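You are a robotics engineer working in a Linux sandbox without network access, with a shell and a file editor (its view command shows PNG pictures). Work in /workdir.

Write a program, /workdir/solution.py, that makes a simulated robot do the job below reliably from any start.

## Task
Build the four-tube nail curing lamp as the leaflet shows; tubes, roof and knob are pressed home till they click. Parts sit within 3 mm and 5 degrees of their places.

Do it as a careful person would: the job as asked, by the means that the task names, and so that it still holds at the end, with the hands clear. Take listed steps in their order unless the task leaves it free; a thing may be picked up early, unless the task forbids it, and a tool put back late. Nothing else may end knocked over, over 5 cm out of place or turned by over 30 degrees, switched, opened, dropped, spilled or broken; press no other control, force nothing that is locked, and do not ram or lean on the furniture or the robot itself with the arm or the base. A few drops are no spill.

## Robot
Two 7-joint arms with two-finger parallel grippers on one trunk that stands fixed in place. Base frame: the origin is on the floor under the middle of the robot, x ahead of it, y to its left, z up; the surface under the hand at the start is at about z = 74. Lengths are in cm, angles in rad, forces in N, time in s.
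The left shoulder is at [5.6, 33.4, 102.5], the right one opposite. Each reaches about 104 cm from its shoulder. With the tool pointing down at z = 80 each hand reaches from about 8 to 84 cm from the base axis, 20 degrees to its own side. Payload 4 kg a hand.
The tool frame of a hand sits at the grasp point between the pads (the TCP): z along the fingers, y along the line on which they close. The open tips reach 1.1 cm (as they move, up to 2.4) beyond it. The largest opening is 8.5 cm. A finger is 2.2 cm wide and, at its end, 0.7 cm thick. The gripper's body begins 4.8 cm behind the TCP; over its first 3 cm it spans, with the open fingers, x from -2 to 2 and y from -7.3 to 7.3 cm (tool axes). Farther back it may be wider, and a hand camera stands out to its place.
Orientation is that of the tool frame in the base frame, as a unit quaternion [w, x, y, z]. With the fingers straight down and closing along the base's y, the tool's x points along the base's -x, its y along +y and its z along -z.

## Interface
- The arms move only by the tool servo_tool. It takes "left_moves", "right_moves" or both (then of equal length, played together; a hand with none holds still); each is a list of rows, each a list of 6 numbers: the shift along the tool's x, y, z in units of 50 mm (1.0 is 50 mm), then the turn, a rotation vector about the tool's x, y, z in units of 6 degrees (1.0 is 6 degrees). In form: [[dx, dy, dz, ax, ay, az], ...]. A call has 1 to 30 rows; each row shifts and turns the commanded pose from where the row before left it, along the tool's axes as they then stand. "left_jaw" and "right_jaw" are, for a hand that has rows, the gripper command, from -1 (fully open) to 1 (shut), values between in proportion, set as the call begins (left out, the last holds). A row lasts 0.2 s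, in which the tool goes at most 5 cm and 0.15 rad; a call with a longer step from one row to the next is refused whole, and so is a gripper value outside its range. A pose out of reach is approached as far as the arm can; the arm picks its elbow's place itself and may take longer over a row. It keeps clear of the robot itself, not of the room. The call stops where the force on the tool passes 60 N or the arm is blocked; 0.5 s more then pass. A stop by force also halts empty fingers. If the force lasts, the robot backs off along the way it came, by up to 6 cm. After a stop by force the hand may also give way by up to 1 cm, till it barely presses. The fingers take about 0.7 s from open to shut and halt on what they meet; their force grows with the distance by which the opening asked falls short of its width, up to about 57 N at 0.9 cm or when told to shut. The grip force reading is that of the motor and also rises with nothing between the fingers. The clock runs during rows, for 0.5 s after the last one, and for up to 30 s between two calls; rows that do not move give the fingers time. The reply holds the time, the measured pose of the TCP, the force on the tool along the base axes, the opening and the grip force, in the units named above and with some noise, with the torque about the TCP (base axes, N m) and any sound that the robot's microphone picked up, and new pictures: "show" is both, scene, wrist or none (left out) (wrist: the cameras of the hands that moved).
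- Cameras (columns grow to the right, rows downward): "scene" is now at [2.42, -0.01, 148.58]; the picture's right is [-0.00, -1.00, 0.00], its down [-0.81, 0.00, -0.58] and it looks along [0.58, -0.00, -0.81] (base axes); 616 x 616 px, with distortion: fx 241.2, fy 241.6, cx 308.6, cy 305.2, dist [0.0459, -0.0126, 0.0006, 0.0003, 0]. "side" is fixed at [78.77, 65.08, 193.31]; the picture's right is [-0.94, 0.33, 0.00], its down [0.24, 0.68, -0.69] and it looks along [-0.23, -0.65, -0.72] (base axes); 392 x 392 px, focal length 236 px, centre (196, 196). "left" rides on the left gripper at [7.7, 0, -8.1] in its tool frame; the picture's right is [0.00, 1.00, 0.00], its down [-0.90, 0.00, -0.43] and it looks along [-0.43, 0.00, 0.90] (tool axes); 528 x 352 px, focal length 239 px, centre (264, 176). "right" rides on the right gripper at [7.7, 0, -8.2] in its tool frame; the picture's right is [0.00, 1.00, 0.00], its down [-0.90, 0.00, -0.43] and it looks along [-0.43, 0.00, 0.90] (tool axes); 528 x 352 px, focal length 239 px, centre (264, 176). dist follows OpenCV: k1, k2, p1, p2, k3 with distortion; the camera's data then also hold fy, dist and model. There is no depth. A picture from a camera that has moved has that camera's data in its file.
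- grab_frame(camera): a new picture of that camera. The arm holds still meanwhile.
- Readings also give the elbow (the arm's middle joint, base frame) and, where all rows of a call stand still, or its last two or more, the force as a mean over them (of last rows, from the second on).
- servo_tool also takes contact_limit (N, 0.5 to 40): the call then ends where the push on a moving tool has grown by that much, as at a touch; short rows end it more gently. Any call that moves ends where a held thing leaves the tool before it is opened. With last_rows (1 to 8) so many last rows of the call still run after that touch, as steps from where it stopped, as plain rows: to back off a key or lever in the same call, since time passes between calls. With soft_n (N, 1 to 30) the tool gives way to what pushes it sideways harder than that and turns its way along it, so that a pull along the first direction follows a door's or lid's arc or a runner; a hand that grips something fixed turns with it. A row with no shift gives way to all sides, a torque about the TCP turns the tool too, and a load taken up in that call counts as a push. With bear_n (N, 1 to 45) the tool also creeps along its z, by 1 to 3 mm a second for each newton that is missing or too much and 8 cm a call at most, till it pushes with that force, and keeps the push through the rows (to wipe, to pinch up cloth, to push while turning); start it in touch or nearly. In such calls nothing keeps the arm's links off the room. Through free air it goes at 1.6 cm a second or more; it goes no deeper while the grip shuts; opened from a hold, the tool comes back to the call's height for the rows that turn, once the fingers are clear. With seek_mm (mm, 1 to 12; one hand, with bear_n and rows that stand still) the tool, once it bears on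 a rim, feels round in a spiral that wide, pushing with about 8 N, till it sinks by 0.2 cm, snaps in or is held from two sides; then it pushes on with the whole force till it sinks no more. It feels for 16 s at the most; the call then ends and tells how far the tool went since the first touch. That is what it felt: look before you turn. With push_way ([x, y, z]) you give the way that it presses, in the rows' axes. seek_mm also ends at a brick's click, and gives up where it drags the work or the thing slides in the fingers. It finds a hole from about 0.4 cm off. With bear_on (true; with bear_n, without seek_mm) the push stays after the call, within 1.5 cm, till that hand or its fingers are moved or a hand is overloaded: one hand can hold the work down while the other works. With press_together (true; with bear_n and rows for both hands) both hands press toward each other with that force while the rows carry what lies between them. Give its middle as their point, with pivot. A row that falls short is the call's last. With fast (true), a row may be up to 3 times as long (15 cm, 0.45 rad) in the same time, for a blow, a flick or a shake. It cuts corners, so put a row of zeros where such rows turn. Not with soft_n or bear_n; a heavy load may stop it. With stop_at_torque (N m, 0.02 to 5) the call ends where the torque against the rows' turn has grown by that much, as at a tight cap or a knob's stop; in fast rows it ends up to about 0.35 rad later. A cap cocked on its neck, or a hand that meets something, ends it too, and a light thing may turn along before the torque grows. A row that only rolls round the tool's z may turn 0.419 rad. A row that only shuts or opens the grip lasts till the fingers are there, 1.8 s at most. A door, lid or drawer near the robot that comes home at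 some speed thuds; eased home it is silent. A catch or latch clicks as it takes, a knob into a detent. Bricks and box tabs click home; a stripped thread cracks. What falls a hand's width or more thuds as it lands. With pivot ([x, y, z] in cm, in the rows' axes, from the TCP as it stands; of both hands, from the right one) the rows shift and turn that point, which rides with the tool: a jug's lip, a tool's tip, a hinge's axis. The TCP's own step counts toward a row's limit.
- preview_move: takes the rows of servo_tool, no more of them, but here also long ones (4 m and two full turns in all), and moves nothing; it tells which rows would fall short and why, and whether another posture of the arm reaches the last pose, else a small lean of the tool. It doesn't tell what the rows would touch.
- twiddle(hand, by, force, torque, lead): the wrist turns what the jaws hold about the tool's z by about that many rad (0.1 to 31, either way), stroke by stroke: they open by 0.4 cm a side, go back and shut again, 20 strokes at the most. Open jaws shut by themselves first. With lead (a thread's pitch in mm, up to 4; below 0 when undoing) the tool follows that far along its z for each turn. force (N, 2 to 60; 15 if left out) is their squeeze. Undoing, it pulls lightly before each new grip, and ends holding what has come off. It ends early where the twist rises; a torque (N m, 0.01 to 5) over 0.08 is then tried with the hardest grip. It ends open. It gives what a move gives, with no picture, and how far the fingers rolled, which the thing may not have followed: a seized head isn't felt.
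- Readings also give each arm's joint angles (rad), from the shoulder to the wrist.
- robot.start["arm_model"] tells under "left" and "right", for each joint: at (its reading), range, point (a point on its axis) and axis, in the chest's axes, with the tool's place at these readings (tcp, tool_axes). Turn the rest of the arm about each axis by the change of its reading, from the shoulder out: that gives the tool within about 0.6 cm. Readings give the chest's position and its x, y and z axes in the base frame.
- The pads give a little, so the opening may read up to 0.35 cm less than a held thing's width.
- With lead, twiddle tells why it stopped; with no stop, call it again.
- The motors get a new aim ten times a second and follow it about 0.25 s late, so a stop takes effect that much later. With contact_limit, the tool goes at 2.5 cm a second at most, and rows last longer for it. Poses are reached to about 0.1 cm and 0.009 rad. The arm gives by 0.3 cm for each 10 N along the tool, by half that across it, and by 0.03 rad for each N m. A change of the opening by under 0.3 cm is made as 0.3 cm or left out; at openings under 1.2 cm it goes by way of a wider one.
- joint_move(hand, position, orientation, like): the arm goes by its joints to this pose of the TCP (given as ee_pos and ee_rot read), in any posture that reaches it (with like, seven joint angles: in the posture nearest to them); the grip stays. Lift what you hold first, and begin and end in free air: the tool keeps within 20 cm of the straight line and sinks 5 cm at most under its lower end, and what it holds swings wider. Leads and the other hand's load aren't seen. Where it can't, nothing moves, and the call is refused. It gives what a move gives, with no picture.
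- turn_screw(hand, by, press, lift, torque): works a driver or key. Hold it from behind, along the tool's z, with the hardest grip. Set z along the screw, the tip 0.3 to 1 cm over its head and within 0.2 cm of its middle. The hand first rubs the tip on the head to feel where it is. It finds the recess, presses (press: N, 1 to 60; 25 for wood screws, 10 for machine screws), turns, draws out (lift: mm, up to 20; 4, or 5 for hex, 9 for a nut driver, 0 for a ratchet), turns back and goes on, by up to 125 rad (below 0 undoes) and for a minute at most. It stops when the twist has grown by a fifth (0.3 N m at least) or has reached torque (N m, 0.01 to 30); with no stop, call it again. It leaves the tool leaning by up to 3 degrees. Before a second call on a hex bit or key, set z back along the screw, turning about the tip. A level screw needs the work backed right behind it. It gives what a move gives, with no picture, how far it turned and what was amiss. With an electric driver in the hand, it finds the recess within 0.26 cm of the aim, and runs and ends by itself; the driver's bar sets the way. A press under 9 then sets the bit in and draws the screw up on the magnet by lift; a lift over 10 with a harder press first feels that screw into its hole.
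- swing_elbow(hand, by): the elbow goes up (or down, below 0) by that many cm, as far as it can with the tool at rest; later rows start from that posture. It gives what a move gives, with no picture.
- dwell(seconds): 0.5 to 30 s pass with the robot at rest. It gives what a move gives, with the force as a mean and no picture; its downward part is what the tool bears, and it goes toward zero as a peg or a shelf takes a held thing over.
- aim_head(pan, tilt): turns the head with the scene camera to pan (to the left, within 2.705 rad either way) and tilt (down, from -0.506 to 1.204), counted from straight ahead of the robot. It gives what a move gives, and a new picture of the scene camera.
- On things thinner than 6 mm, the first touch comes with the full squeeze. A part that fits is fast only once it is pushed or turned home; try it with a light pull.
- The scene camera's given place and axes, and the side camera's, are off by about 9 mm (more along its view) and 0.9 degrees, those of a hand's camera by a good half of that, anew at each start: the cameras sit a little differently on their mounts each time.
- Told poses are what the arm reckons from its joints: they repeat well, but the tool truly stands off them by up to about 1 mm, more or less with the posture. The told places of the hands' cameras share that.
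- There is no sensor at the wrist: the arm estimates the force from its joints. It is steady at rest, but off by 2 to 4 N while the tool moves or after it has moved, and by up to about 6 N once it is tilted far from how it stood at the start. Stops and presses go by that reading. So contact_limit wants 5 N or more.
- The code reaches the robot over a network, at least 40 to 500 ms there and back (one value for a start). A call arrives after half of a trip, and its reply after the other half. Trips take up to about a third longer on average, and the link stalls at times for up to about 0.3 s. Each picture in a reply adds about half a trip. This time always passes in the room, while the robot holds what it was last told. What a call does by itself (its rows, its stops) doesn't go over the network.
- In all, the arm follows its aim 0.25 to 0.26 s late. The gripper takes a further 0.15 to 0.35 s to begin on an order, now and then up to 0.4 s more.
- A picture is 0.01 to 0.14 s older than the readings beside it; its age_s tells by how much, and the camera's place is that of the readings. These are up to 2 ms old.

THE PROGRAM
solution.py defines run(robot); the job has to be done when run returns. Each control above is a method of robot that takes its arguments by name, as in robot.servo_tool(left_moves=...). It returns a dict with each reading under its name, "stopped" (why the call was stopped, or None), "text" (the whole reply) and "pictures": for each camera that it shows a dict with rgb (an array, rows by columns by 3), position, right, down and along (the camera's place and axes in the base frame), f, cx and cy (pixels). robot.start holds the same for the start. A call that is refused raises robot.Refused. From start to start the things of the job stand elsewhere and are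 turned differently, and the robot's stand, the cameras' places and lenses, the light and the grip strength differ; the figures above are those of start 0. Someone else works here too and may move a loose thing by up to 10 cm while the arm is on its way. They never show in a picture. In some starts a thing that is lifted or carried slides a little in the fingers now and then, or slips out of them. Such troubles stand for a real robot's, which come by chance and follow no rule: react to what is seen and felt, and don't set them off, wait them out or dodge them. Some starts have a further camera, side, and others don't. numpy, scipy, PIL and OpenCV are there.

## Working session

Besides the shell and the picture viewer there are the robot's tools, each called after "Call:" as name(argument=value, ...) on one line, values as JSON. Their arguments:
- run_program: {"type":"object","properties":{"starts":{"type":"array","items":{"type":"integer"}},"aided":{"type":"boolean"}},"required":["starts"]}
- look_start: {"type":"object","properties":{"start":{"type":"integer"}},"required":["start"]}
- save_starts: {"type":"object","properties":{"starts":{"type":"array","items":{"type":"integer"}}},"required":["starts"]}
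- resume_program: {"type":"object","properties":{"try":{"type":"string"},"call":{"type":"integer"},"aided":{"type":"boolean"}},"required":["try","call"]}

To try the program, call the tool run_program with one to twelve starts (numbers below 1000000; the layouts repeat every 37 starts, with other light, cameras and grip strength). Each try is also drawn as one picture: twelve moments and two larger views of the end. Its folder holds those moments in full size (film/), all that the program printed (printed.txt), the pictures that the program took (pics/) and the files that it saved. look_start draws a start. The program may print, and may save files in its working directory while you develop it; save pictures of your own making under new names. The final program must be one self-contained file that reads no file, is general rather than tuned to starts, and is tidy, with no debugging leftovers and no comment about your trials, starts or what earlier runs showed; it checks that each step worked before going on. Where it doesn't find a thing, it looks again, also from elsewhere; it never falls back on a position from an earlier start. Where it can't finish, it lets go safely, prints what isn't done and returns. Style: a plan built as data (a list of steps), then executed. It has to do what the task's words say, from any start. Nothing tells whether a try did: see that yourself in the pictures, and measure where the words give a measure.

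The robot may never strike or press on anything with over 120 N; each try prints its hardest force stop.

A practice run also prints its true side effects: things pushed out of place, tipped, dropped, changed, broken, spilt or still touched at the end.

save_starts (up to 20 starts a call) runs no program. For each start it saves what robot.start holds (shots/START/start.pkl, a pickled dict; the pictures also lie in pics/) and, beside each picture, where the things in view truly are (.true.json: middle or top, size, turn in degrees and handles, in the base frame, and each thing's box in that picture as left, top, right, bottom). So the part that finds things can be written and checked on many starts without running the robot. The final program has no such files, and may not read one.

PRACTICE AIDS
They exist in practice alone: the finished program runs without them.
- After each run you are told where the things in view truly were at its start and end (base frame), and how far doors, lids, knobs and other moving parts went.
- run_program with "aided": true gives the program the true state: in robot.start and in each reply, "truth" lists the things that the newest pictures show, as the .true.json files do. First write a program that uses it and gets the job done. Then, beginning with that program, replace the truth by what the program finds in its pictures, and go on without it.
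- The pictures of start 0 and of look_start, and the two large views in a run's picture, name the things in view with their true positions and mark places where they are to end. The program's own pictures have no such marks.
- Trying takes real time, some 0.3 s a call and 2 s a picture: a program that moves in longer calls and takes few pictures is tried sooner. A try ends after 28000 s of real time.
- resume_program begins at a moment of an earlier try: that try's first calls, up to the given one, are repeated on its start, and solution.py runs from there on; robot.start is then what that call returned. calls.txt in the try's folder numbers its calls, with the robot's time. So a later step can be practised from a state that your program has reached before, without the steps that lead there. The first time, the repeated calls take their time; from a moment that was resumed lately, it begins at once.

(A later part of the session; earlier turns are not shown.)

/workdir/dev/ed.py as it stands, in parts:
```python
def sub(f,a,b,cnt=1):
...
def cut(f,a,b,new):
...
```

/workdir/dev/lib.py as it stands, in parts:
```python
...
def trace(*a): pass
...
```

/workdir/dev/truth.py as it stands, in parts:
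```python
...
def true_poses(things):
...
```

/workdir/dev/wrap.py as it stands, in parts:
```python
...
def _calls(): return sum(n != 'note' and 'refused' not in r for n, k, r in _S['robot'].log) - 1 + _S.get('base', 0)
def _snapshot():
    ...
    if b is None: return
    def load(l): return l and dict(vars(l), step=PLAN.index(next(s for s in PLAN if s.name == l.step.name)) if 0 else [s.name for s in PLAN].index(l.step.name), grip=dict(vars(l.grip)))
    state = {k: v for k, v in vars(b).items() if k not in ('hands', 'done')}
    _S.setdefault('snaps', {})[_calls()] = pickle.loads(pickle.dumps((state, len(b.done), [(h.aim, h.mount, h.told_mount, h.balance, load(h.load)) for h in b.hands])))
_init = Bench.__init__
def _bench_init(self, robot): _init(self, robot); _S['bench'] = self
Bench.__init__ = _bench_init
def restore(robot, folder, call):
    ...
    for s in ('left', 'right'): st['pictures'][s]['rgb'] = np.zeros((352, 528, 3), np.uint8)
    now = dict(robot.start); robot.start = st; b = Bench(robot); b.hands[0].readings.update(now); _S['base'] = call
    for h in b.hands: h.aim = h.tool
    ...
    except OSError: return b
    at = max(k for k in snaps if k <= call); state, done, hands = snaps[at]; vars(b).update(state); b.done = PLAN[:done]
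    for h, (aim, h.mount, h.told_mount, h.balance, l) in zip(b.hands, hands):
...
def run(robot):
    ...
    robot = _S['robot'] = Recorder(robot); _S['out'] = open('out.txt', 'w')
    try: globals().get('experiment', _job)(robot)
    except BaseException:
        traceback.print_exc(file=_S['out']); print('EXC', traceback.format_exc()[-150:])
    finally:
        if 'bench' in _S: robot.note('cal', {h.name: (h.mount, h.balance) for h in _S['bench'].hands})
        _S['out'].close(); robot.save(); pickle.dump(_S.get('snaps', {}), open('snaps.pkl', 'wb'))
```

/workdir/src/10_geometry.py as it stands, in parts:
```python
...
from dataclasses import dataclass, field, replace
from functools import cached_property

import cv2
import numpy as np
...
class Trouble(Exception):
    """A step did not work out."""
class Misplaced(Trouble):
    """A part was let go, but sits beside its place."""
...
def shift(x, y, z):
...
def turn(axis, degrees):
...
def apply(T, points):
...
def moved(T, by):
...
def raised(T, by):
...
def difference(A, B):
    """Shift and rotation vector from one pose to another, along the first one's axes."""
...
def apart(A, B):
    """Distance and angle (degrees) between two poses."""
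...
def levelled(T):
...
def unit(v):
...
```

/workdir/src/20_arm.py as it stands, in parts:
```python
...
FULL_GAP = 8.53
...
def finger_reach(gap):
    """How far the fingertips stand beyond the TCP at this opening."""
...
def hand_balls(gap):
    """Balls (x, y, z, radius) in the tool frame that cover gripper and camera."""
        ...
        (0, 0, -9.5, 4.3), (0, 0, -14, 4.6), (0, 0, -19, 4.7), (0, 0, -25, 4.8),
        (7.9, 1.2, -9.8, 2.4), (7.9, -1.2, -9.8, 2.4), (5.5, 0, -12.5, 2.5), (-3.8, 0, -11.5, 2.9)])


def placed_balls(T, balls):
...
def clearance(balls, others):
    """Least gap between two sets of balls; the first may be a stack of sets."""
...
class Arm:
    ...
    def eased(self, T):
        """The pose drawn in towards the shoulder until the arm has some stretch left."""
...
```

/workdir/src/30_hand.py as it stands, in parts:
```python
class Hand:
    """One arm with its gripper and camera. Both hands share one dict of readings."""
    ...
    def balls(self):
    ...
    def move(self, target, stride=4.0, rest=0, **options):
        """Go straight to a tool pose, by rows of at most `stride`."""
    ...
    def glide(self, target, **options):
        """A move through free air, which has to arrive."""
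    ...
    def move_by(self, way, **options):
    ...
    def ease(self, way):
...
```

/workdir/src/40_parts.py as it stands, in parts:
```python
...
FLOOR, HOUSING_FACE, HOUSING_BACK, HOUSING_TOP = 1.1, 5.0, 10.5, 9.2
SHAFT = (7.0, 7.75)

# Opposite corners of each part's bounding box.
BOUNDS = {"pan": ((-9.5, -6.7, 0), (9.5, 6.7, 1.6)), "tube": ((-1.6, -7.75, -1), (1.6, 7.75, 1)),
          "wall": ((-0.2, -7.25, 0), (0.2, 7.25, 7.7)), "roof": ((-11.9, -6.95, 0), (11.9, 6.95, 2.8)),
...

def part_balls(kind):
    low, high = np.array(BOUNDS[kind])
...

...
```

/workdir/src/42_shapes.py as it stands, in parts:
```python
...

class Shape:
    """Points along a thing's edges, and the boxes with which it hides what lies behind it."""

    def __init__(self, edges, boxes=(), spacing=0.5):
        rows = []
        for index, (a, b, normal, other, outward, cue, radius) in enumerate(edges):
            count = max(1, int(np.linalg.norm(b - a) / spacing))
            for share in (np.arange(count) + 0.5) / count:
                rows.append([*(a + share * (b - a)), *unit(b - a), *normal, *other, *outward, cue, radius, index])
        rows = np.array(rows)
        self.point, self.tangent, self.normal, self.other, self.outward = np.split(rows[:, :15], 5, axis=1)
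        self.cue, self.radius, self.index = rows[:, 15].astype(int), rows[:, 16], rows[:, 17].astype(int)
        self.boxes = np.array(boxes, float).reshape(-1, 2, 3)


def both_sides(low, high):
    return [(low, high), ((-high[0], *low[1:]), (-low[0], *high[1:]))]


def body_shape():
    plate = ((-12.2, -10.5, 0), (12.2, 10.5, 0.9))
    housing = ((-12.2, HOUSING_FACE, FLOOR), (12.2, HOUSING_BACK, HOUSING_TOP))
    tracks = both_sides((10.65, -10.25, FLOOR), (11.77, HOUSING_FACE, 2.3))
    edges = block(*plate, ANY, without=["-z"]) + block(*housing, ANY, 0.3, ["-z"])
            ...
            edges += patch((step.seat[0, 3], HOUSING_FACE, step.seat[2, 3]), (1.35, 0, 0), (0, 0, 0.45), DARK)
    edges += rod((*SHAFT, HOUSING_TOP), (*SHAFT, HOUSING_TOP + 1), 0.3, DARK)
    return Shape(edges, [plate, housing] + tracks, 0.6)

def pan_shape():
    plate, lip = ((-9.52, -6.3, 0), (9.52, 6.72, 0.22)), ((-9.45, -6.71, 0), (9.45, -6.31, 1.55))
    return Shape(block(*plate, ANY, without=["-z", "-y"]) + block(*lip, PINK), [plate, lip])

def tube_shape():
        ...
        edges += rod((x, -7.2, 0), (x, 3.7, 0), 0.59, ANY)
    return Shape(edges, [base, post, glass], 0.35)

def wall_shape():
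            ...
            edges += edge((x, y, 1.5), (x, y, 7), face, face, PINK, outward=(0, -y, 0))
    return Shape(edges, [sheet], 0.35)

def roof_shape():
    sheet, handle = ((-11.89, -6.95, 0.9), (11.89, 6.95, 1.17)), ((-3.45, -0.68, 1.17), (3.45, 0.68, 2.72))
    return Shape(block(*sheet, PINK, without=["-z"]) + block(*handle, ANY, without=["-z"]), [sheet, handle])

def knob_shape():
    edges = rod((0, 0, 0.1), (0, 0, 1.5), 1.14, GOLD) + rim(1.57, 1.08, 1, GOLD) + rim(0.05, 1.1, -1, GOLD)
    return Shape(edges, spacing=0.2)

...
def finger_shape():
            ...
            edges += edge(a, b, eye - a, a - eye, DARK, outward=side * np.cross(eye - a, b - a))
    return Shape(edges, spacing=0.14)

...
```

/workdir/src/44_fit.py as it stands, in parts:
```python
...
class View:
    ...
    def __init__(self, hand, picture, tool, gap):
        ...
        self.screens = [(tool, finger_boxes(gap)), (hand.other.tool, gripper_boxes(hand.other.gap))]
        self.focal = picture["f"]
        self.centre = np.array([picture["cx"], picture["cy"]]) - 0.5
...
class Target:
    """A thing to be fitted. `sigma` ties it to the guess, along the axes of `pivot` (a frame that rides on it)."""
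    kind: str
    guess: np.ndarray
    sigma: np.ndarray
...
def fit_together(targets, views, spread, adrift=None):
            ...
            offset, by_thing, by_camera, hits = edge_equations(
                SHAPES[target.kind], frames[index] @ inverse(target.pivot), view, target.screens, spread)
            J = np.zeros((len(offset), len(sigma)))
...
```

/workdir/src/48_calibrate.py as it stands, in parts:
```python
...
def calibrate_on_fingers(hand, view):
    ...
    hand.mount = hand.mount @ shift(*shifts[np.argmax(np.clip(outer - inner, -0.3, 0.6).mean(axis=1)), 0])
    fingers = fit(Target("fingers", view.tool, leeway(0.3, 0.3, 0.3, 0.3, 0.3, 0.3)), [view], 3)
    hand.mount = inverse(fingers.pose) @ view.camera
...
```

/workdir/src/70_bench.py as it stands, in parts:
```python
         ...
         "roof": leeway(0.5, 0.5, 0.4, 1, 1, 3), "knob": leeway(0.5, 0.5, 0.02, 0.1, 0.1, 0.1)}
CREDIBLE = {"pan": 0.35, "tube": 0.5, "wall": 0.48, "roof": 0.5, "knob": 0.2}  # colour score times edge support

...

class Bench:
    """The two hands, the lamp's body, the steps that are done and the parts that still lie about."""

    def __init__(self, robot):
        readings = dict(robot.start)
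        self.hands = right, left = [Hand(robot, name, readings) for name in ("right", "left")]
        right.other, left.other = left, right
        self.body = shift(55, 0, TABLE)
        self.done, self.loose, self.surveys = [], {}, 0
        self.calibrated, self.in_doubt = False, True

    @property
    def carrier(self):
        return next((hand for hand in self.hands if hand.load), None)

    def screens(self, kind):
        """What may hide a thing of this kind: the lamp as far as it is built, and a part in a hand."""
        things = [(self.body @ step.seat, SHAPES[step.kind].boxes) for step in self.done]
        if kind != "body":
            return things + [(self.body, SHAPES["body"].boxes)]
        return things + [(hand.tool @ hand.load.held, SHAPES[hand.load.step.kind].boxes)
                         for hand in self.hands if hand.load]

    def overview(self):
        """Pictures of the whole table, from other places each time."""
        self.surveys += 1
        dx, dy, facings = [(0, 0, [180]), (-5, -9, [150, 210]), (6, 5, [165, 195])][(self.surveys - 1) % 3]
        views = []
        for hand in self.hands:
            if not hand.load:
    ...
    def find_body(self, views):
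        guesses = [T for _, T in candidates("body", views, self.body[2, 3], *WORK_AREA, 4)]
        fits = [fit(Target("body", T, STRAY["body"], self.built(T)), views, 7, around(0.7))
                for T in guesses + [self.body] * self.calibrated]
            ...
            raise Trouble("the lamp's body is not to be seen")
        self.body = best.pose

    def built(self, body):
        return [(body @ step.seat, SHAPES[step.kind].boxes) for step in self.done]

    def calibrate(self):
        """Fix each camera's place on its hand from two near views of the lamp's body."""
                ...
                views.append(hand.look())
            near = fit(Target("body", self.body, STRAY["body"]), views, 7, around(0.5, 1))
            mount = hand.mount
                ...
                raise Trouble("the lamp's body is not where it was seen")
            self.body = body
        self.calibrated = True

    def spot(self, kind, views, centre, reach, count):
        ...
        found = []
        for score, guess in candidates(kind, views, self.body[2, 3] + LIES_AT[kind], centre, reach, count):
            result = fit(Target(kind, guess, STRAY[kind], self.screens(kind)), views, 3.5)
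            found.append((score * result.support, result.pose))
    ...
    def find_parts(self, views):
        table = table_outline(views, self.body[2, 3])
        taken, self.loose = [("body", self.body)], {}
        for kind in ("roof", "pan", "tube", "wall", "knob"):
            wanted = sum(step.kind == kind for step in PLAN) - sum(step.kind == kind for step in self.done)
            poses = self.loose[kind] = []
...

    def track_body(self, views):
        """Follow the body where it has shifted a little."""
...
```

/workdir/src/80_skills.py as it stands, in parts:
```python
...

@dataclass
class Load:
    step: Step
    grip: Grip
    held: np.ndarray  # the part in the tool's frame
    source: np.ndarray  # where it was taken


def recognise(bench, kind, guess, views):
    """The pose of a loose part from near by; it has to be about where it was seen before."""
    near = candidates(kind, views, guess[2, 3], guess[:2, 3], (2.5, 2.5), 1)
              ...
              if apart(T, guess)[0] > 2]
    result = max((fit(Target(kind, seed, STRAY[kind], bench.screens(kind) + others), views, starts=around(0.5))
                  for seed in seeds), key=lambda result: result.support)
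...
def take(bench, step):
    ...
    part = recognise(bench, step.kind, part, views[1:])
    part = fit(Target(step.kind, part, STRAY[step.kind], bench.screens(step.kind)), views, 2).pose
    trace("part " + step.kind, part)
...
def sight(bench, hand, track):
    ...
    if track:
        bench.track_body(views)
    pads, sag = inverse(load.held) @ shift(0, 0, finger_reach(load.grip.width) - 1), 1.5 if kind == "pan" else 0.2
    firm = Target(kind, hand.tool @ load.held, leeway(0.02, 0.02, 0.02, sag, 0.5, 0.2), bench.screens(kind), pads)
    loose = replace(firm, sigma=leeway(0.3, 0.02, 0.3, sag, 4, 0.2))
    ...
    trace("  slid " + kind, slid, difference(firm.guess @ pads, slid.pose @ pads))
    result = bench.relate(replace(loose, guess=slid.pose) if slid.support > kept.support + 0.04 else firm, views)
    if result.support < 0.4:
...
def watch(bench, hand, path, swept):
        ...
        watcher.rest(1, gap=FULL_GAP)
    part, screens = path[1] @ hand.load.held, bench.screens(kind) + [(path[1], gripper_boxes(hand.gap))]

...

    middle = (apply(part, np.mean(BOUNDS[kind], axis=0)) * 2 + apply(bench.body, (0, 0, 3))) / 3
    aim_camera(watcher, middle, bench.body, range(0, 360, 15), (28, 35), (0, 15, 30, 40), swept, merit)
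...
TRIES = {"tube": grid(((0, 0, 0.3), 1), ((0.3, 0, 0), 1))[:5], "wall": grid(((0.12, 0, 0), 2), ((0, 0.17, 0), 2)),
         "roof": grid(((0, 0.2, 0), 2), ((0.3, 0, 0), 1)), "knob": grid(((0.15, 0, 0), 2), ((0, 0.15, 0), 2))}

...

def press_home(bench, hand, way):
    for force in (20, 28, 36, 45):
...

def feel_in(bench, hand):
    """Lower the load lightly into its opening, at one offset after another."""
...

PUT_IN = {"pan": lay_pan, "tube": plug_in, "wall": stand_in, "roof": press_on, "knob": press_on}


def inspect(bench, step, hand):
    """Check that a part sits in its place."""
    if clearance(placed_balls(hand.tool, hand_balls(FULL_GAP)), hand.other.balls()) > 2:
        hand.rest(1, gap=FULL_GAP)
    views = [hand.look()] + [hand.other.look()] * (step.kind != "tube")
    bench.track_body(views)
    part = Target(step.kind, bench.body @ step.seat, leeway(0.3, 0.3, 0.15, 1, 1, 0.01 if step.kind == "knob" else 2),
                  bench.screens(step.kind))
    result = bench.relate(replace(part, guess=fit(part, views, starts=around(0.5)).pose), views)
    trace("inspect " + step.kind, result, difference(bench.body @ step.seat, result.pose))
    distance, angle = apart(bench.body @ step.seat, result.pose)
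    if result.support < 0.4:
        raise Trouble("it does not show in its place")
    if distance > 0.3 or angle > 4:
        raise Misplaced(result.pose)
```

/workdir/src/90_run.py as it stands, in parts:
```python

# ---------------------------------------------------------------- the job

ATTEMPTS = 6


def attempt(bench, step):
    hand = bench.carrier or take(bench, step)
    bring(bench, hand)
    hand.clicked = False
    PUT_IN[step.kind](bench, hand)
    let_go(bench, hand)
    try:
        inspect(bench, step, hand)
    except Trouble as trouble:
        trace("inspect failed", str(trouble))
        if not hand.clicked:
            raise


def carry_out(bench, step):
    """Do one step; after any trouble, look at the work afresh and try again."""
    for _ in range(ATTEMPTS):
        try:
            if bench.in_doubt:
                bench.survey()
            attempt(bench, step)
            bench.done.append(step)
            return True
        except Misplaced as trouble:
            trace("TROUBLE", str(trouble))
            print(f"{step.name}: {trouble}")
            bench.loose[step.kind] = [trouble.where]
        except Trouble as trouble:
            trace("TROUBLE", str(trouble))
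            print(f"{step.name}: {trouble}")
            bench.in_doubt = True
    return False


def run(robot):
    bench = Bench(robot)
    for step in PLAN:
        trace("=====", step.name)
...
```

```bash
cd /workdir && python - <<'EOF'
exec(open('/workdir/dev/ed.py').read())
sub('20_arm.py',"(5.5, 0, -12.5, 2.5), (-3.8, 0, -11.5, 2.9)])","(5.5, 0, -12.5, 2.5), (-3.8, 0, -11.5, 2.9),\n        (7, 2, -18.5, 3), (7, -2, -18.5, 3)])")
cut('40_parts.py','\n@dataclass\nclass Step',None,'')
sub('40_parts.py','SHAFT = (7.0, 7.75)\n','SHAFT = (7.0, 7.75)\nSOCKETS = [(-8.1, 5.2), (8.1, 5.2), (-2.7, 7.2), (2.7, 7.2)]  # x and z, the low ones first\nPAN_LIP = -8.41\n')
cut('42_shapes.py','    for step in PLAN:','    edges += rod((*SHAFT','''    for x, z in SOCKETS:
        edges += patch((x, HOUSING_FACE, z), (1.35, 0, 0), (0, 0, 0.45), DARK)
''')
cut('42_shapes.py','class Shape:','def both_sides','''class Shape:
    """Points along a thing's edges, and the boxes with which it hides what lies behind it."""

    def __init__(self, rows, boxes=()):
        self.rows, self.boxes = np.array(rows), np.array(boxes, float).reshape(-1, 2, 3)
        self.point, self.tangent, self.normal, self.other, self.outward = np.split(self.rows[:, :15], 5, axis=1)
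        self.cue, self.radius = self.rows[:, 15].astype(int), self.rows[:, 16]

    def joined(self, other, at, with_edges):
        rows = other.rows + np.r_[at, np.zeros(14)]
        return Shape(np.r_[self.rows, rows] if with_edges else self.rows, np.r_[self.boxes, other.boxes + at])


def dotted(edges, spacing):
    rows = []
    for a, b, normal, other, outward, cue, radius in edges:
        count = max(1, int(np.linalg.norm(b - a) / spacing))
        for share in (np.arange(count) + 0.5) / count:
            rows.append([*(a + share * (b - a)), *unit(b - a), *normal, *other, *outward, cue, radius])
    return rows


''')
f='42_shapes.py'
sub(f,'Shape(edges, [plate, housing] + tracks, 0.6)','Shape(dotted(edges, 0.6), [plate, housing] + tracks)')
sub(f,'Shape(block(*plate, ANY, without=["-z", "-y"]) + block(*lip, PINK), [plate, lip])','Shape(dotted(block(*plate, ANY, without=["-z", "-y"]) + block(*lip, PINK), 0.5), [plate, lip])')
sub(f,'Shape(edges, [base, post, glass], 0.35)','Shape(dotted(edges, 0.35), [base, post, glass])')
sub(f,'Shape(edges, [sheet], 0.35)','Shape(dotted(edges, 0.35), [sheet])')
sub(f,'return Shape(block(*sheet, PINK, without=["-z"]) + block(*handle, ANY, without=["-z"]), [sheet, handle])','edges = block(*sheet, PINK, without=["-z"]) + block(*handle, ANY, without=["-z"])\n    return Shape(dotted(edges, 0.5), [sheet, handle])')
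sub(f,'Shape(edges, spacing=0.2)','Shape(dotted(edges, 0.2))')
sub(f,'Shape(edges, spacing=0.14)','Shape(dotted(edges, 0.14))')

f='44_fit.py'
sub(f,"    kind: str\n    guess","    shape: Shape\n    guess")
sub(f,"SHAPES[target.kind], frames","target.shape, frames")
sub(f,"        self.focal = picture","        self.loads = [(h.tool @ h.load.held, SHAPES[h.load.step.kind].boxes) for h in (hand, hand.other) if h.load]\n        self.focal = picture")
sub('48_calibrate.py','Target("fingers",','Target(SHAPES["fingers"],')

f='70_bench.py'
cut(f,'class Bench:','    def overview','''class Bench:
    """The two hands, the lamp as far as it is built, the steps that are left and the parts that lie about."""

    def __init__(self, robot, plan):
        readings = dict(robot.start)
        self.hands = right, left = [Hand(robot, name, readings) for name in ("right", "left")]
        right.other, left.other = left, right
        self.lamp, self.body, self.level = SHAPES["body"], shift(55, 0, TABLE), TABLE
        self.to_do, self.loose, self.surveys = list(plan), {}, 0
        self.calibrated, self.in_doubt = False, True

    @property
    def carrier(self):
        return next((hand for hand in self.hands if hand.load), None)

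    @property
    def screens(self):
        return [(self.body, self.lamp.boxes)]

    def lamp_with(self, step):
        """The lamp's shape with one more part; only the edges of some parts help to place it."""
        return self.lamp.joined(SHAPES[step.kind], step.seat[:3, 3], step.kind in LANDMARKS)

    def tick_off(self):
        step = self.to_do.pop(0)
        if step.kind:
            self.lamp = self.lamp_with(step)

''')
sub(f,'CREDIBLE =','LANDMARKS = ("wall", "roof")\nCREDIBLE =')
sub(f,'Target("body", T, STRAY["body"], self.built(T))','Target(self.lamp, T, STRAY["body"])')
sub(f,'views, self.body[2, 3], *WORK_AREA, 4)','views, self.level, *WORK_AREA, 4)')
sub(f,'''        self.body = best.pose

''','''        self.body = levelled(best.pose)

''')
cut(f,'    def built(','    def calibrate','')
sub(f,'Target("body", self.body, STRAY["body"])','Target(self.lamp, self.body, STRAY["body"])')
sub(f,"            self.body = body\n","            self.body, self.level = levelled(body), body[2, 3]\n")
sub(f,'Target(kind, guess, STRAY[kind], self.screens(kind))','Target(SHAPES[kind], guess, STRAY[kind], self.screens)')
sub(f,'views, self.body[2, 3] + LIES_AT[kind]','views, self.level + LIES_AT[kind]')
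sub(f,'table_outline(views, self.body[2, 3])','table_outline(views, self.level)')
sub(f,'sum(step.kind == kind for step in PLAN) - sum(step.kind == kind for step in self.done)','sum(step.kind == kind for step in self.to_do)')
cut(f,'    def track_body',None,'''    def as_known(self, lamp, screens):
        """The lamp as a thing to be fitted that has not moved."""
        guess = raised(self.body, self.level - self.body[2, 3])
        return Target(lamp, guess, leeway(0.05, 0.05, 0.04, 0.03, 0.03, 0.12), screens)

    def track_body(self, views, lamp, screens=()):
        """Follow the body where it has shifted a little."""
        known = self.as_known(lamp, screens)
        kept = fit(known, views, 2.2)
        shifted = fit(replace(known, sigma=leeway(0.3, 0.3, 0.04, 0.03, 0.03, 1)), views, starts=around(0.5, 1))
        trace("  kept body", kept)
        trace("  shifted body", shifted)
        result = shifted if shifted.support > kept.support + 0.06 else kept
        if result.support < 0.5:
            raise Trouble("the lamp's body is not where it was seen")
        self.body = levelled(result.pose)

    def relate(self, part, views, kind):
        """Fit a part and the lamp against each other; the first view says where the two are in the room."""
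        lamp = self.as_known(self.lamp, [(part.guess, part.shape.boxes)])
        lamp, result = fit_together([lamp, part], views, 2.2, adrift=views[1] if len(views) > 1 else None)
        trace("  relate body", lamp)
        trace("  relate " + kind, result, difference(part.guess, result.pose))
        if lamp.support < 0.5:
            raise Trouble("the lamp's body is not where it was seen")
        self.body = levelled(lamp.pose)
        return result
''')
sub('44_fit.py',"        self.loads = [(h.tool @ h.load.held, SHAPES[h.load.step.kind].boxes) for h in (hand, hand.other) if h.load]\n","")

f='80_skills.py'
sub(f,'@dataclass\nclass Load:','''@dataclass
class Step:
    name: str
    work: Callable
    kind: str = None  # of the part that it takes
    seat: np.ndarray = None  # where that part goes, in the body's frame


@dataclass
class Load:''')
sub('10_geometry.py','from functools import cached_property\n','from functools import cached_property\nfrom typing import Callable\n')
sub(f,'Target(kind, seed, STRAY[kind], bench.screens(kind) + others)','Target(SHAPES[kind], seed, STRAY[kind], bench.screens + others)')
sub(f,'Target(step.kind, part, STRAY[step.kind], bench.screens(step.kind))','Target(SHAPES[step.kind], part, STRAY[step.kind], bench.screens)')
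sub(f,"        bench.track_body(views)\n    pads","        bench.track_body(views, bench.lamp, [(hand.tool @ load.held, SHAPES[kind].boxes)])\n    pads")
sub(f,'Target(kind, hand.tool @ load.held, leeway(0.02, 0.02, 0.02, sag, 0.5, 0.2), bench.screens(kind), pads)','Target(SHAPES[kind], hand.tool @ load.held, leeway(0.02, 0.02, 0.02, sag, 0.5, 0.2), bench.screens, pads)')
sub(f,'+ 0.04 else firm, views)','+ 0.04 else firm, views, kind)')
cut(f,'    part, screens = path[1]','    middle =','''    part, gripper = path[1] @ hand.load.held, [(path[1], gripper_boxes(hand.gap))]

    def merit(T):
        view = View(watcher, watcher.sample, T, watcher.gap)
        screens = gripper + view.screens[:1]
        of_part = visible_outline(SHAPES[kind], part, view, screens + bench.screens)[0]
        of_lamp = visible_outline(bench.lamp, bench.body, view, screens + [(part, SHAPES[kind].boxes)])[0]
        sight = unit(part[:3, 3] - view.camera[:3, 3])
        return (6 * len(of_part) / len(SHAPES[kind].point) + min(len(of_lamp) / 150, 1.5)
                + 2 * abs(sight @ path[1][:3, 1]))

''')
cut(f,'def press_home','def feel_in','''def press_home(bench, hand, way, before=lambda: None):
    for force in (20, 28, 36, 45):
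        if not hand.clicked:
            before()
            hand.press(way, force, rows=7)
            trace("press", force, shortfall(bench, hand), hand.force @ bench.body[:3, :3], hand.other.force @ bench.body[:3, :3], hand.clicked)
    hand.ease(way)
    if not hand.clicked:
        raise Trouble("it did not click")


def plug_in(bench, hand):
    """Offer a tube to its socket and press it home against the other hand."""
    helper, way = hand.other, bench.body[:3, 1]
    try:
        brace(bench, hand)
        body, braced = bench.body, helper.tool
        for offset in TRIES["tube"]:
            hand.move(placing(bench, hand, offset + (0, -1.9, 0)), stride=0.5)
            hand.move(placing(bench, hand, offset + (0, -1.35, 0)), stride=0.3)
            hand.press(way, 12, rows=7)
            bench.body = moved(body, way * (way @ (helper.tool - braced)[:3, 3]))
            trace("offer", offset, shortfall(bench, hand), hand.force @ bench.body[:3, :3], hand.clicked)
            if hand.clicked or shortfall(bench, hand)[1] > -1:
                break
            hand.move(placing(bench, hand, offset + (0, -1.9, 0)), stride=0.5)
        else:
            raise Trouble("it does not find its socket")
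        press_home(bench, hand, way, before=lambda: helper.move_by(-0.55 * way, stride=0.2))
    finally:
        if not hand.clicked:
            hand.move_by(-2.5 * way, stride=0.4)
        unbrace(bench, helper)
    hand.ease(way)
    trace("plugged", shortfall(bench, hand), hand.force @ bench.body[:3, :3])
    bench.body = moved(bench.body, way * shortfall(bench, hand)[1])


''')
sub(f,'"roof": grid(((0, 0.2, 0), 2), ((0.3, 0, 0), 1))','"roof": [np.array((x, y, 0)) for y in (-0.03, -0.2) for x in (0, 0.3, -0.3, 0.6, -0.6)]')
cut(f,'PUT_IN = {',None,'''def inspect(bench, step, hand):
    """Check that a part sits in its place."""
    if clearance(placed_balls(hand.tool, hand_balls(FULL_GAP)), hand.other.balls()) > 2:
        hand.rest(1, gap=FULL_GAP)
    views = [hand.look()] + [hand.other.look()] * (step.kind != "tube")
    bench.track_body(views, bench.lamp_with(step))
    sigma = leeway(0.3, 0.3, 0.15, 1, 1, 0.01 if step.kind == "knob" else 2)
    part = Target(SHAPES[step.kind], bench.body @ step.seat, sigma, bench.screens)
    result = bench.relate(replace(part, guess=fit(part, views, starts=around(0.5)).pose), views, step.kind)
    trace("inspect " + step.kind, result, difference(bench.body @ step.seat, result.pose))
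    distance, angle = apart(bench.body @ step.seat, result.pose)
    if result.support < 0.4:
        raise Trouble("it does not show in its place")
    if distance > 0.3 or angle > 4:
        raise Misplaced(result.pose)


def fetch_and(put_in):
    """The work of a step that takes a part, puts it in, lets go and checks."""
    def work(bench, step):
        hand = bench.carrier or take(bench, step)
        bring(bench, hand)
        hand.clicked = False
        put_in(bench, hand)
        let_go(bench, hand)
        try:
            inspect(bench, step, hand)
        except Trouble as trouble:
            trace("inspect failed", str(trouble))
            if not hand.clicked:
                raise
    return work


def tucking_path(body, facing, lean):
    """Tool poses that bring the shut fingertips down before the pan's lip, under the last socket, and up to it."""
    T = turn("x", lean) @ turn("z", facing) @ turn("x", 180)
    tips = apply(T, list(itertools.product((-1.1, 1.1), (-0.7, 0.7), [finger_reach(0)])))
    T = shift(SOCKETS[-1][0], PAN_LIP - tips[:, 1].max(), FLOOR + 0.4 - tips[:, 2].min()) @ T
    return [body @ moved(T, offset) for offset in ((0, -1.2, 10), (0, -1.2, 0), (0, 0, 0))]


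def tuck_pan(bench, _):
    """A tube's click jolts the pan forward: slide it back up to the housing."""
    options = []
    for hand, facing, lean in itertools.product(bench.hands, range(0, 360, 90), (5, 12, 20)):
        path = tucking_path(bench.body, facing, lean)
        cost, joints = station_cost(hand, [hand.arm.eased(path[0]), *path[1:]], 0, bench.body)
        if np.isfinite(cost):
            effort = 0.3 * np.abs(joints - hand.joints).max() + ((lean - 14) / 12) ** 2
            options.append((cost + effort, hand, path, joints))
    if not options:
        raise Trouble("no hand reaches its lip")
    _, hand, path, joints = min(options, key=lambda option: option[0])
    path[0], way = hand.arm.eased(path[0]), bench.body[:3, 1]
    hand.rest(1, gap=0)
    make_way(hand, path, joints, bench.body)
    travel(hand, path[0], joints, bench.body)
    hand.glide(raised(path[1], 2), stride=2)
    hand.glide(path[1], stride=0.5, contact_limit=8)
    hand.move(moved(path[2], 0.2 * way), stride=0.15)
    short = way @ (path[2] - hand.tool)[:3, 3]
    trace("tucked", hand.name, round(short, 2), hand.force @ bench.body[:3, :3])
    hand.move(path[1], stride=0.6)
    hand.glide(path[0], stride=2.5)
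    if short > 0.2:
        raise Trouble("it does not slide home")
''')
open('/workdir/src/90_run.py','w').write('''

# ---------------------------------------------------------------- the job

PLAN = [
    Step("lay in the mirror pan", fetch_and(lay_pan), "pan", shift(0, -1.7, FLOOR)),
    Step("plug in the lower left tube", fetch_and(plug_in), "tube", tube_seat(0)),
    Step("slide the pan home", tuck_pan),
    Step("plug in the lower right tube", fetch_and(plug_in), "tube", tube_seat(1)),
    Step("slide the pan home", tuck_pan),
    Step("plug in the upper left tube", fetch_and(plug_in), "tube", tube_seat(2)),
    Step("slide the pan home", tuck_pan),
    Step("plug in the upper right tube", fetch_and(plug_in), "tube", tube_seat(3)),
    Step("stand in the left wall", fetch_and(stand_in), "wall", shift(-11.2, -2.6, FLOOR)),
    Step("stand in the right wall", fetch_and(stand_in), "wall", shift(11.2, -2.6, FLOOR)),
    Step("press on the roof", fetch_and(press_on), "roof", shift(0, -2.1, 8.0)),
    Step("press on the timer knob", fetch_and(press_on), "knob", shift(*SHAFT, HOUSING_TOP)),
]
ATTEMPTS = 6


def carry_out(bench, step):
    """Do one step; after any trouble, look at the work afresh and try again."""
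    for _ in range(ATTEMPTS):
        try:
            if bench.in_doubt:
                bench.survey()
            step.work(bench, step)
            return True
        except Misplaced as trouble:
            trace("TROUBLE", str(trouble))
            print(f"{step.name}: {trouble}")
            bench.loose[step.kind] = [trouble.where]
        except Trouble as trouble:
            trace("TROUBLE", str(trouble))
            print(f"{step.name}: {trouble}")
            bench.in_doubt = True
    return False


def run(robot):
    bench = Bench(robot, PLAN)
    while bench.to_do and carry_out(bench, bench.to_do[0]):
        bench.tick_off()
        trace("=====", bench.to_do and bench.to_do[0].name)
    for hand in bench.hands:
        park(hand, bench.body)
    print("Not done: " + "; ".join(step.name for step in bench.to_do) if bench.to_do else "The lamp is built.")
''')
sub('40_parts.py','def part_balls','''def tube_seat(number):
    x, z = SOCKETS[number]
    return shift(x, -1.55, z)


def part_balls''')

w='/workdir/dev/wrap.py'
cut(w,'    def load(l):','_init = Bench','''    def load(l): return l and dict(vars(l), step=[s is l.step for s in PLAN].index(True), grip=dict(vars(l.grip)))
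    state = {k: v for k, v in vars(b).items() if k not in ('hands', 'to_do', 'lamp')}
    _S.setdefault('snaps', {})[_calls()] = pickle.loads(pickle.dumps((state, len(PLAN) - len(b.to_do), [(h.aim, h.mount, h.told_mount, h.balance, load(h.load)) for h in b.hands])))
''')
sub(w,"def _bench_init(self, robot): _init(self, robot)","def _bench_init(self, robot, plan): _init(self, robot, plan)")
sub(w,"b = Bench(robot);","b = Bench(robot, PLAN);")
sub(w,"; b.done = PLAN[:done]","\n    for _ in range(done): b.tick_off()")
sub(w,"    try: globals().get('experiment', _job)(robot)\n","""    try:
        globals().get('experiment', _job)(robot)
        if robot.start.get('truth') is not None:
            for cam in ('scene', 'left', 'right'): robot.grab_frame(camera=cam)
""")
EOF
cat > dev/score.py <<'EOF'
exec(open('/workdir/dev/lib.py').read())
import re
def runs(args): return [d for a in args for d in sorted(glob.glob('/workdir/runs/%s*'%a))]
def score(d):
    log=[e for e in pickle.load(open(d+'/log.pkl','rb')) if e[0]!='note' and 'refused' not in e[2]]
    things=[t for n,k,r in log[-3:] for t in r.get('truth',[])]; P=true_poses(things); out=open(d+'/out.txt').read()
    t=next(r['t'] for n,k,r in log[::-1] if 't' in r); s='%s %.0fs'%(d.split('/')[-1],t)
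    if 'body' in P:
        B=P['body'][0]; B0=true_poses(log[0][2]['truth'])['body'][0]; s+=' body moved %.1f/%.0f |'%apart(B0,B)
        for st in PLAN:
            if st.kind and st.kind in P:
                e=min((difference(B@st.seat,T@turn('z',a)) for T in P[st.kind] for a in ((0,180) if st.kind in('wall','roof') else (0,))),key=lambda e:np.linalg.norm(e[:3])+(st.kind!='knob')*abs(e[5]))
                n=np.linalg.norm(e[:3]); s+=' %s%.2f'%(st.kind[0],n)+(str(e[:3]) if n>0.22 else '')
            elif st.kind: s+=' %s?'%st.kind[0]
    s+=' | offers %d pokes %d'%(out.count(' offer'),out.count(' poke'))+' clicks '+','.join(re.findall(r'press (\d+) .*True',out))
    print(s)
    for l in out.splitlines():
        if 'TROUBLE' in l or 'failed' in l or 'Error' in l: print('     ',l[:150])
    for i,(n,k,r) in enumerate(log):
        if r.get('stopped') and 'as much as' not in r['stopped']: print('      stop',i,r['stopped'][:110])
        if r.get('heard') and r['heard']!='snap': print('      heard',i,r['heard'])
if __name__=='__main__':
    for d in runs(sys.argv[1:]): score(d)
EOF
dev/mk.sh && python dev/plan_all.py pan,wall,roof,knob 2>&1 | cut -c1-120
```

```text
0 47 0 93 p:r-0=-0.9 w:l-0=-1.0 w:l-0=-1.0 r:r-0=-0.9 k:l-0=-0.6 1s
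1 60 7 -90 p:r-0=-0.5 w:l-0=-1.2 w:l-10=-0.8 r:r-10=0.2 k:l-0=-0.4 1s
2 50 2 -90 p:r-0=-0.8 w:l-0=-1.0 w:l-0=-1.0 r:r-0=-0.8 k:l-0=-0.7 1s
3 65 2 -90 p:r-0=-0.8 w:l-0=-0.9 w:l-0/-6=4.2 r:r-0=-0.8 k:l-15=0.8 0s
4 55 -13 -90 p:r-0=-1.2 w:l-0=-0.6 w:l-10=-0.1 r:r-0=-1.3 k:r10=0.7 1s
5 55 -8 -90 p:r-0=-1.0 w:l-0=-0.7 w:l-0=-0.6 r:r-0=-1.1 k:l10=0.2 1s
6 60 2 -90 p:r-0=-0.8 w:l-0=-1.0 w:l-0=-0.8 r:r-0=-0.8 k:l10=-0.2 1s
7 51 -12 89 p:r-0=-1.0 w:l-10=-0.2 w:l-0=-0.6 r:r-0=-1.2 k:l-0=-0.2 1s
8 60 -8 -90 p:r-0=-1.1 w:l-0=-0.7 w:l-10=-0.2 r:r-0=-1.1 k:l-15=1.3 1s
9 50 -3 -90 p:r-0=-1.0 w:l-0=-0.9 w:l-0=-0.9 r:r-0=-1.0 k:l-0=-0.5 1s
10 60 -8 -90 p:r-0=-1.1 w:l-0=-0.7 w:l-10=-0.2 r:r-0=-1.1 k:l-15=1.2 1s
11 55 7 -90 p:r-0=-0.7 w:l-0=-1.2 w:l-0=-1.2 r:r-0=-0.7 k:l-0=-0.8 1s
12 65 -8 -90 p:r-0=-0.9 w:l-10=0.1 w:l-20/6=5.8 r:r-0=-1.1 k:l25=2.9 0s
13 60 -8 -90 p:r-0=-1.1 w:l-0=-0.7 w:l-10=-0.2 r:r-0=-1.1 k:l-15=1.2 1s
14 49 -8 -174 p:r-0=-1.0 w:l-0=-0.8 w:l-0=-0.7 r:r-0=-1.0 k:l-0=-0.4 1s
15 50 -3 -90 p:r-0=-0.8 w:l-0=-0.9 w:l-0=-0.9 r:r-0=-1.2 k:l-0=-0.5 1s
16 50 7 -90 p:r-0=-0.7 w:l-0=-1.2 w:l-0=-1.2 r:r-0=-0.6 k:l-0=-0.8 1s
17 50 -3 -90 p:r-0=-0.9 w:l-0=-0.9 w:l-0=-0.9 r:r-0=-1.0 k:l-0=-0.5 1s
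18 60 7 -90 p:r-0=-0.6 w:l-0=-1.2 w:l-10=-0.8 r:r-0=-0.7 k:l-0=-0.4 1s
19 56 6 176 p:r-0=-0.5 w:l-0=-1.2 w:l-10=-0.5 r:r-0=-0.7 k:l-0=-0.8 1s
20 48 -2 85 p:r-0=-0.8 w:l-0=-0.9 w:l-0=-0.9 r:r-0=-1.0 k:l-0=-0.5 1s
21 55 2 -90 p:r-0=-0.8 w:l-0=-1.0 w:l-0=-1.0 r:r-0=-0.8 k:l-0=-0.6 1s
22 50 -8 -90 p:r-0=-0.9 w:l-0=-0.7 w:l-0=-0.7 r:r-0=-1.1 k:l10=0.1 1s
23 65 -8 -90 p:r-0=-1.0 w:l-0=-0.3 w:l-20/6=5.2 r:r-0=-1.0 k:l25=2.9 1s
24 65 -8 -90 p:r-0=-1.1 w:l-0=-0.3 w:l-20/6=5.2 r:r-0=-1.1 k:l25=2.9 1s
25 57 -13 92 p:r-0=-1.2 w:l-20=1.1 w:l-10=0.1 r:r-0=-1.3 k:l10=0.3 1s
26 50 -3 -90 p:r-0=-0.9 w:l-0=-0.9 w:l-0=-0.9 r:r-0=-1.0 k:l-0=-0.5 1s
27 55 -1 177 p:r-0=-0.8 w:l-0=-1.0 w:l-0=-1.0 r:r-0=-0.8 k:l-0=-0.7 1s
28 56 -1 -179 p:r-0=-0.8 w:l-0=-1.0 w:l-0=-0.8 r:r-0=-0.8 k:l-0=-0.7 1s
29 60 -3 -90 p:r-0=-0.9 w:l-0=-0.9 w:l-0=-0.6 r:r-0=-0.9 k:l10=0.3 1s
30 50 -13 -90 p:r-0=-1.4 w:l-0=-0.6 w:l-10=-0.3 r:r-0=-1.3 k:r-0=0.3 1s
31 49 -10 86 p:r-0=-1.0 w:l-0=-0.5 w:l-0=-0.7 r:r-0=-1.1 k:l-0=-0.4 1s
32 60 -8 -90 p:r-0=-1.1 w:l-0=-0.7 w:l-10=-0.2 r:r-0=-1.1 k:l-15=1.3 1s
33 65 -8 -90 p:r-0=-0.9 w:l-0=-0.3 w:l-20/6=5.2 r:r-0=-1.1 k:l25=2.9 0s
34 55 2 -90 p:r-0=-0.8 w:l-0=-1.0 w:l-0=-1.0 r:r-0=-0.8 k:l-0=-0.6 1s
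35 65 -8 -90 p:r-0=-1.2 w:l-0=-0.3 w:l-20/6=5.2 r:r-0=-1.0 k:l25=2.9 0s
36 56 -4 177 p:r-0=-0.8 w:l10=-0.6 w:l-0=-0.9 r:r-0=-1.0 k:l-0=-0.5 1s
```

```bash
cd /workdir && ls && wc -l src/*.py && cat dev/mk.sh && cat dev/wrap.py && cat dev/score.py
```

```text
dev
pics
runs
shots
solution.py
src
start0
survey.py
survey2.py
   97 src/10_geometry.py
  124 src/20_arm.py
  121 src/30_hand.py
   69 src/40_parts.py
  155 src/42_shapes.py
  192 src/44_fit.py
   96 src/46_find.py
   42 src/48_calibrate.py
  116 src/50_choose.py
  115 src/60_travel.py
  155 src/70_bench.py
  329 src/80_skills.py
   48 src/90_run.py
 1659 total
#!/bin/sh
# development build
cd /workdir && cat src/*.py dev/truth.py dev/rec.py dev/wrap.py "$@" > solution.py && python -c "import ast;ast.parse(open('solution.py').read())"

import traceback
_job = run; _S = {}
def _fmt(a):
    if isinstance(a, Fit): return 'sup %.2f n%d' % (a.support, a.count)
    if isinstance(a, np.ndarray):
        if a.shape == (4, 4): return '%s h%.1f t%.1f' % (a[:3, 3], heading(a[:, 0]), tilt(a))
        if a.shape == (6,): return '%s%s' % (a[:3], np.degrees(a[3:]))
    if isinstance(a, str) and a.startswith('stopped'): return 'STOP ' + a.split(': ')[1][:25]
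    return '' if a is None else str(a)
def _calls(): return sum(n != 'note' and 'refused' not in r for n, k, r in _S['robot'].log) - 1 + _S.get('base', 0)
def _snapshot():
    b = _S.get('bench')
    if b is None: return
    def load(l): return l and dict(vars(l), step=[s is l.step for s in PLAN].index(True), grip=dict(vars(l.grip)))
    state = {k: v for k, v in vars(b).items() if k not in ('hands', 'to_do', 'lamp')}
    _S.setdefault('snaps', {})[_calls()] = pickle.loads(pickle.dumps((state, len(PLAN) - len(b.to_do), [(h.aim, h.mount, h.told_mount, h.balance, load(h.load)) for h in b.hands])))
_init = Bench.__init__
def _bench_init(self, robot, plan): _init(self, robot, plan); _S['bench'] = self
Bench.__init__ = _bench_init
def restore(robot, folder, call):
    """Development only: the bench as it was at a call of an earlier try."""
    st = pickle.load(open('/workdir/runs/%s/log.pkl' % folder, 'rb'))[0][2]
    for s in ('left', 'right'): st['pictures'][s]['rgb'] = np.zeros((352, 528, 3), np.uint8)
    now = dict(robot.start); robot.start = st; b = Bench(robot, PLAN); b.hands[0].readings.update(now); _S['base'] = call
    for h in b.hands: h.aim = h.tool
    try: snaps = pickle.load(open('/workdir/runs/%s/snaps.pkl' % folder, 'rb'))
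    except OSError: return b
    at = max(k for k in snaps if k <= call); state, done, hands = snaps[at]; vars(b).update(state)
    for _ in range(done): b.tick_off()
    for h, (aim, h.mount, h.told_mount, h.balance, l) in zip(b.hands, hands):
        if at == call: h.aim = aim
        if l: h.load = Load(**dict(l, step=PLAN[l['step']], grip=Grip(**l['grip'])))
    return b
def trace(tag, *a):
    R = _S['robot']; extra = ''; _snapshot()
    kind = tag.split()[-1]
    T = a[0].pose if a and isinstance(a[0], Fit) else a[0] if a and getattr(a[0], 'shape', 0) == (4, 4) else None
    things = next((r['truth'] for n, k, r in R.log[::-1] if r.get('truth')), None)
    if T is not None and things:
        c = [(difference(true_pose(t)[1] @ turn('z', s), T), t) for t in things if true_pose(t)[0] == kind for s in ((0, 180) if kind in ('wall', 'roof') else (0,))]
        if c:
            d, t = min(c, key=lambda d: np.linalg.norm(d[0][:3]) + (kind != 'knob') * abs(d[0][5])); extra = 'ERR %s %.1f' % (d[:3], np.degrees(d[5]))
            if kind != 'body': extra += ' tilt %.1f/%s' % (tilt(T), t['tilt'] % 90 if t['tilt'] % 90 < 45 else t['tilt'] % 90 - 90)
    t = next(r['t'] for n, k, r in R.log[::-1] if 't' in r)
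    print('%3d %5.1f' % (_calls(), t), tag, *map(_fmt, a), extra, file=_S['out'], flush=True)
def run(robot):
    np.set_printoptions(precision=2, suppress=True, linewidth=200, sign=' ', floatmode='fixed')
    robot = _S['robot'] = Recorder(robot); _S['out'] = open('out.txt', 'w')
    try:
        globals().get('experiment', _job)(robot)
        if robot.start.get('truth') is not None:
            for cam in ('scene', 'left', 'right'): robot.grab_frame(camera=cam)
    except BaseException:
        traceback.print_exc(file=_S['out']); print('EXC', traceback.format_exc()[-150:])
    finally:
        if 'bench' in _S: robot.note('cal', {h.name: (h.mount, h.balance) for h in _S['bench'].hands})
        _S['out'].close(); robot.save(); pickle.dump(_S.get('snaps', {}), open('snaps.pkl', 'wb'))
exec(open('/workdir/dev/lib.py').read())
import re
def runs(args): return [d for a in args for d in sorted(glob.glob('/workdir/runs/%s*'%a))]
def score(d):
    log=[e for e in pickle.load(open(d+'/log.pkl','rb')) if e[0]!='note' and 'refused' not in e[2]]
    things=[t for n,k,r in log[-3:] for t in r.get('truth',[])]; P=true_poses(things); out=open(d+'/out.txt').read()
    t=next(r['t'] for n,k,r in log[::-1] if 't' in r); s='%s %.0fs'%(d.split('/')[-1],t)
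    if 'body' in P:
        B=P['body'][0]; B0=true_poses(log[0][2]['truth'])['body'][0]; s+=' body moved %.1f/%.0f |'%apart(B0,B)
        for st in PLAN:
            if st.kind and st.kind in P:
                e=min((difference(B@st.seat,T@turn('z',a)) for T in P[st.kind] for a in ((0,180) if st.kind in('wall','roof') else (0,))),key=lambda e:np.linalg.norm(e[:3])+(st.kind!='knob')*abs(e[5]))
                n=np.linalg.norm(e[:3]); s+=' %s%.2f'%(st.kind[0],n)+(str(e[:3]) if n>0.22 else '')
            elif st.kind: s+=' %s?'%st.kind[0]
    s+=' | offers %d pokes %d'%(out.count(' offer'),out.count(' poke'))+' clicks '+','.join(re.findall(r'press (\d+) .*True',out))
    print(s)
    for l in out.splitlines():
        if 'TROUBLE' in l or 'failed' in l or 'Error' in l: print('     ',l[:150])
    for i,(n,k,r) in enumerate(log):
        if r.get('stopped') and 'as much as' not in r['stopped']: print('      stop',i,r['stopped'][:110])
        if r.get('heard') and r['heard']!='snap': print('      heard',i,r['heard'])
if __name__=='__main__':
    for d in runs(sys.argv[1:]): score(d)
```

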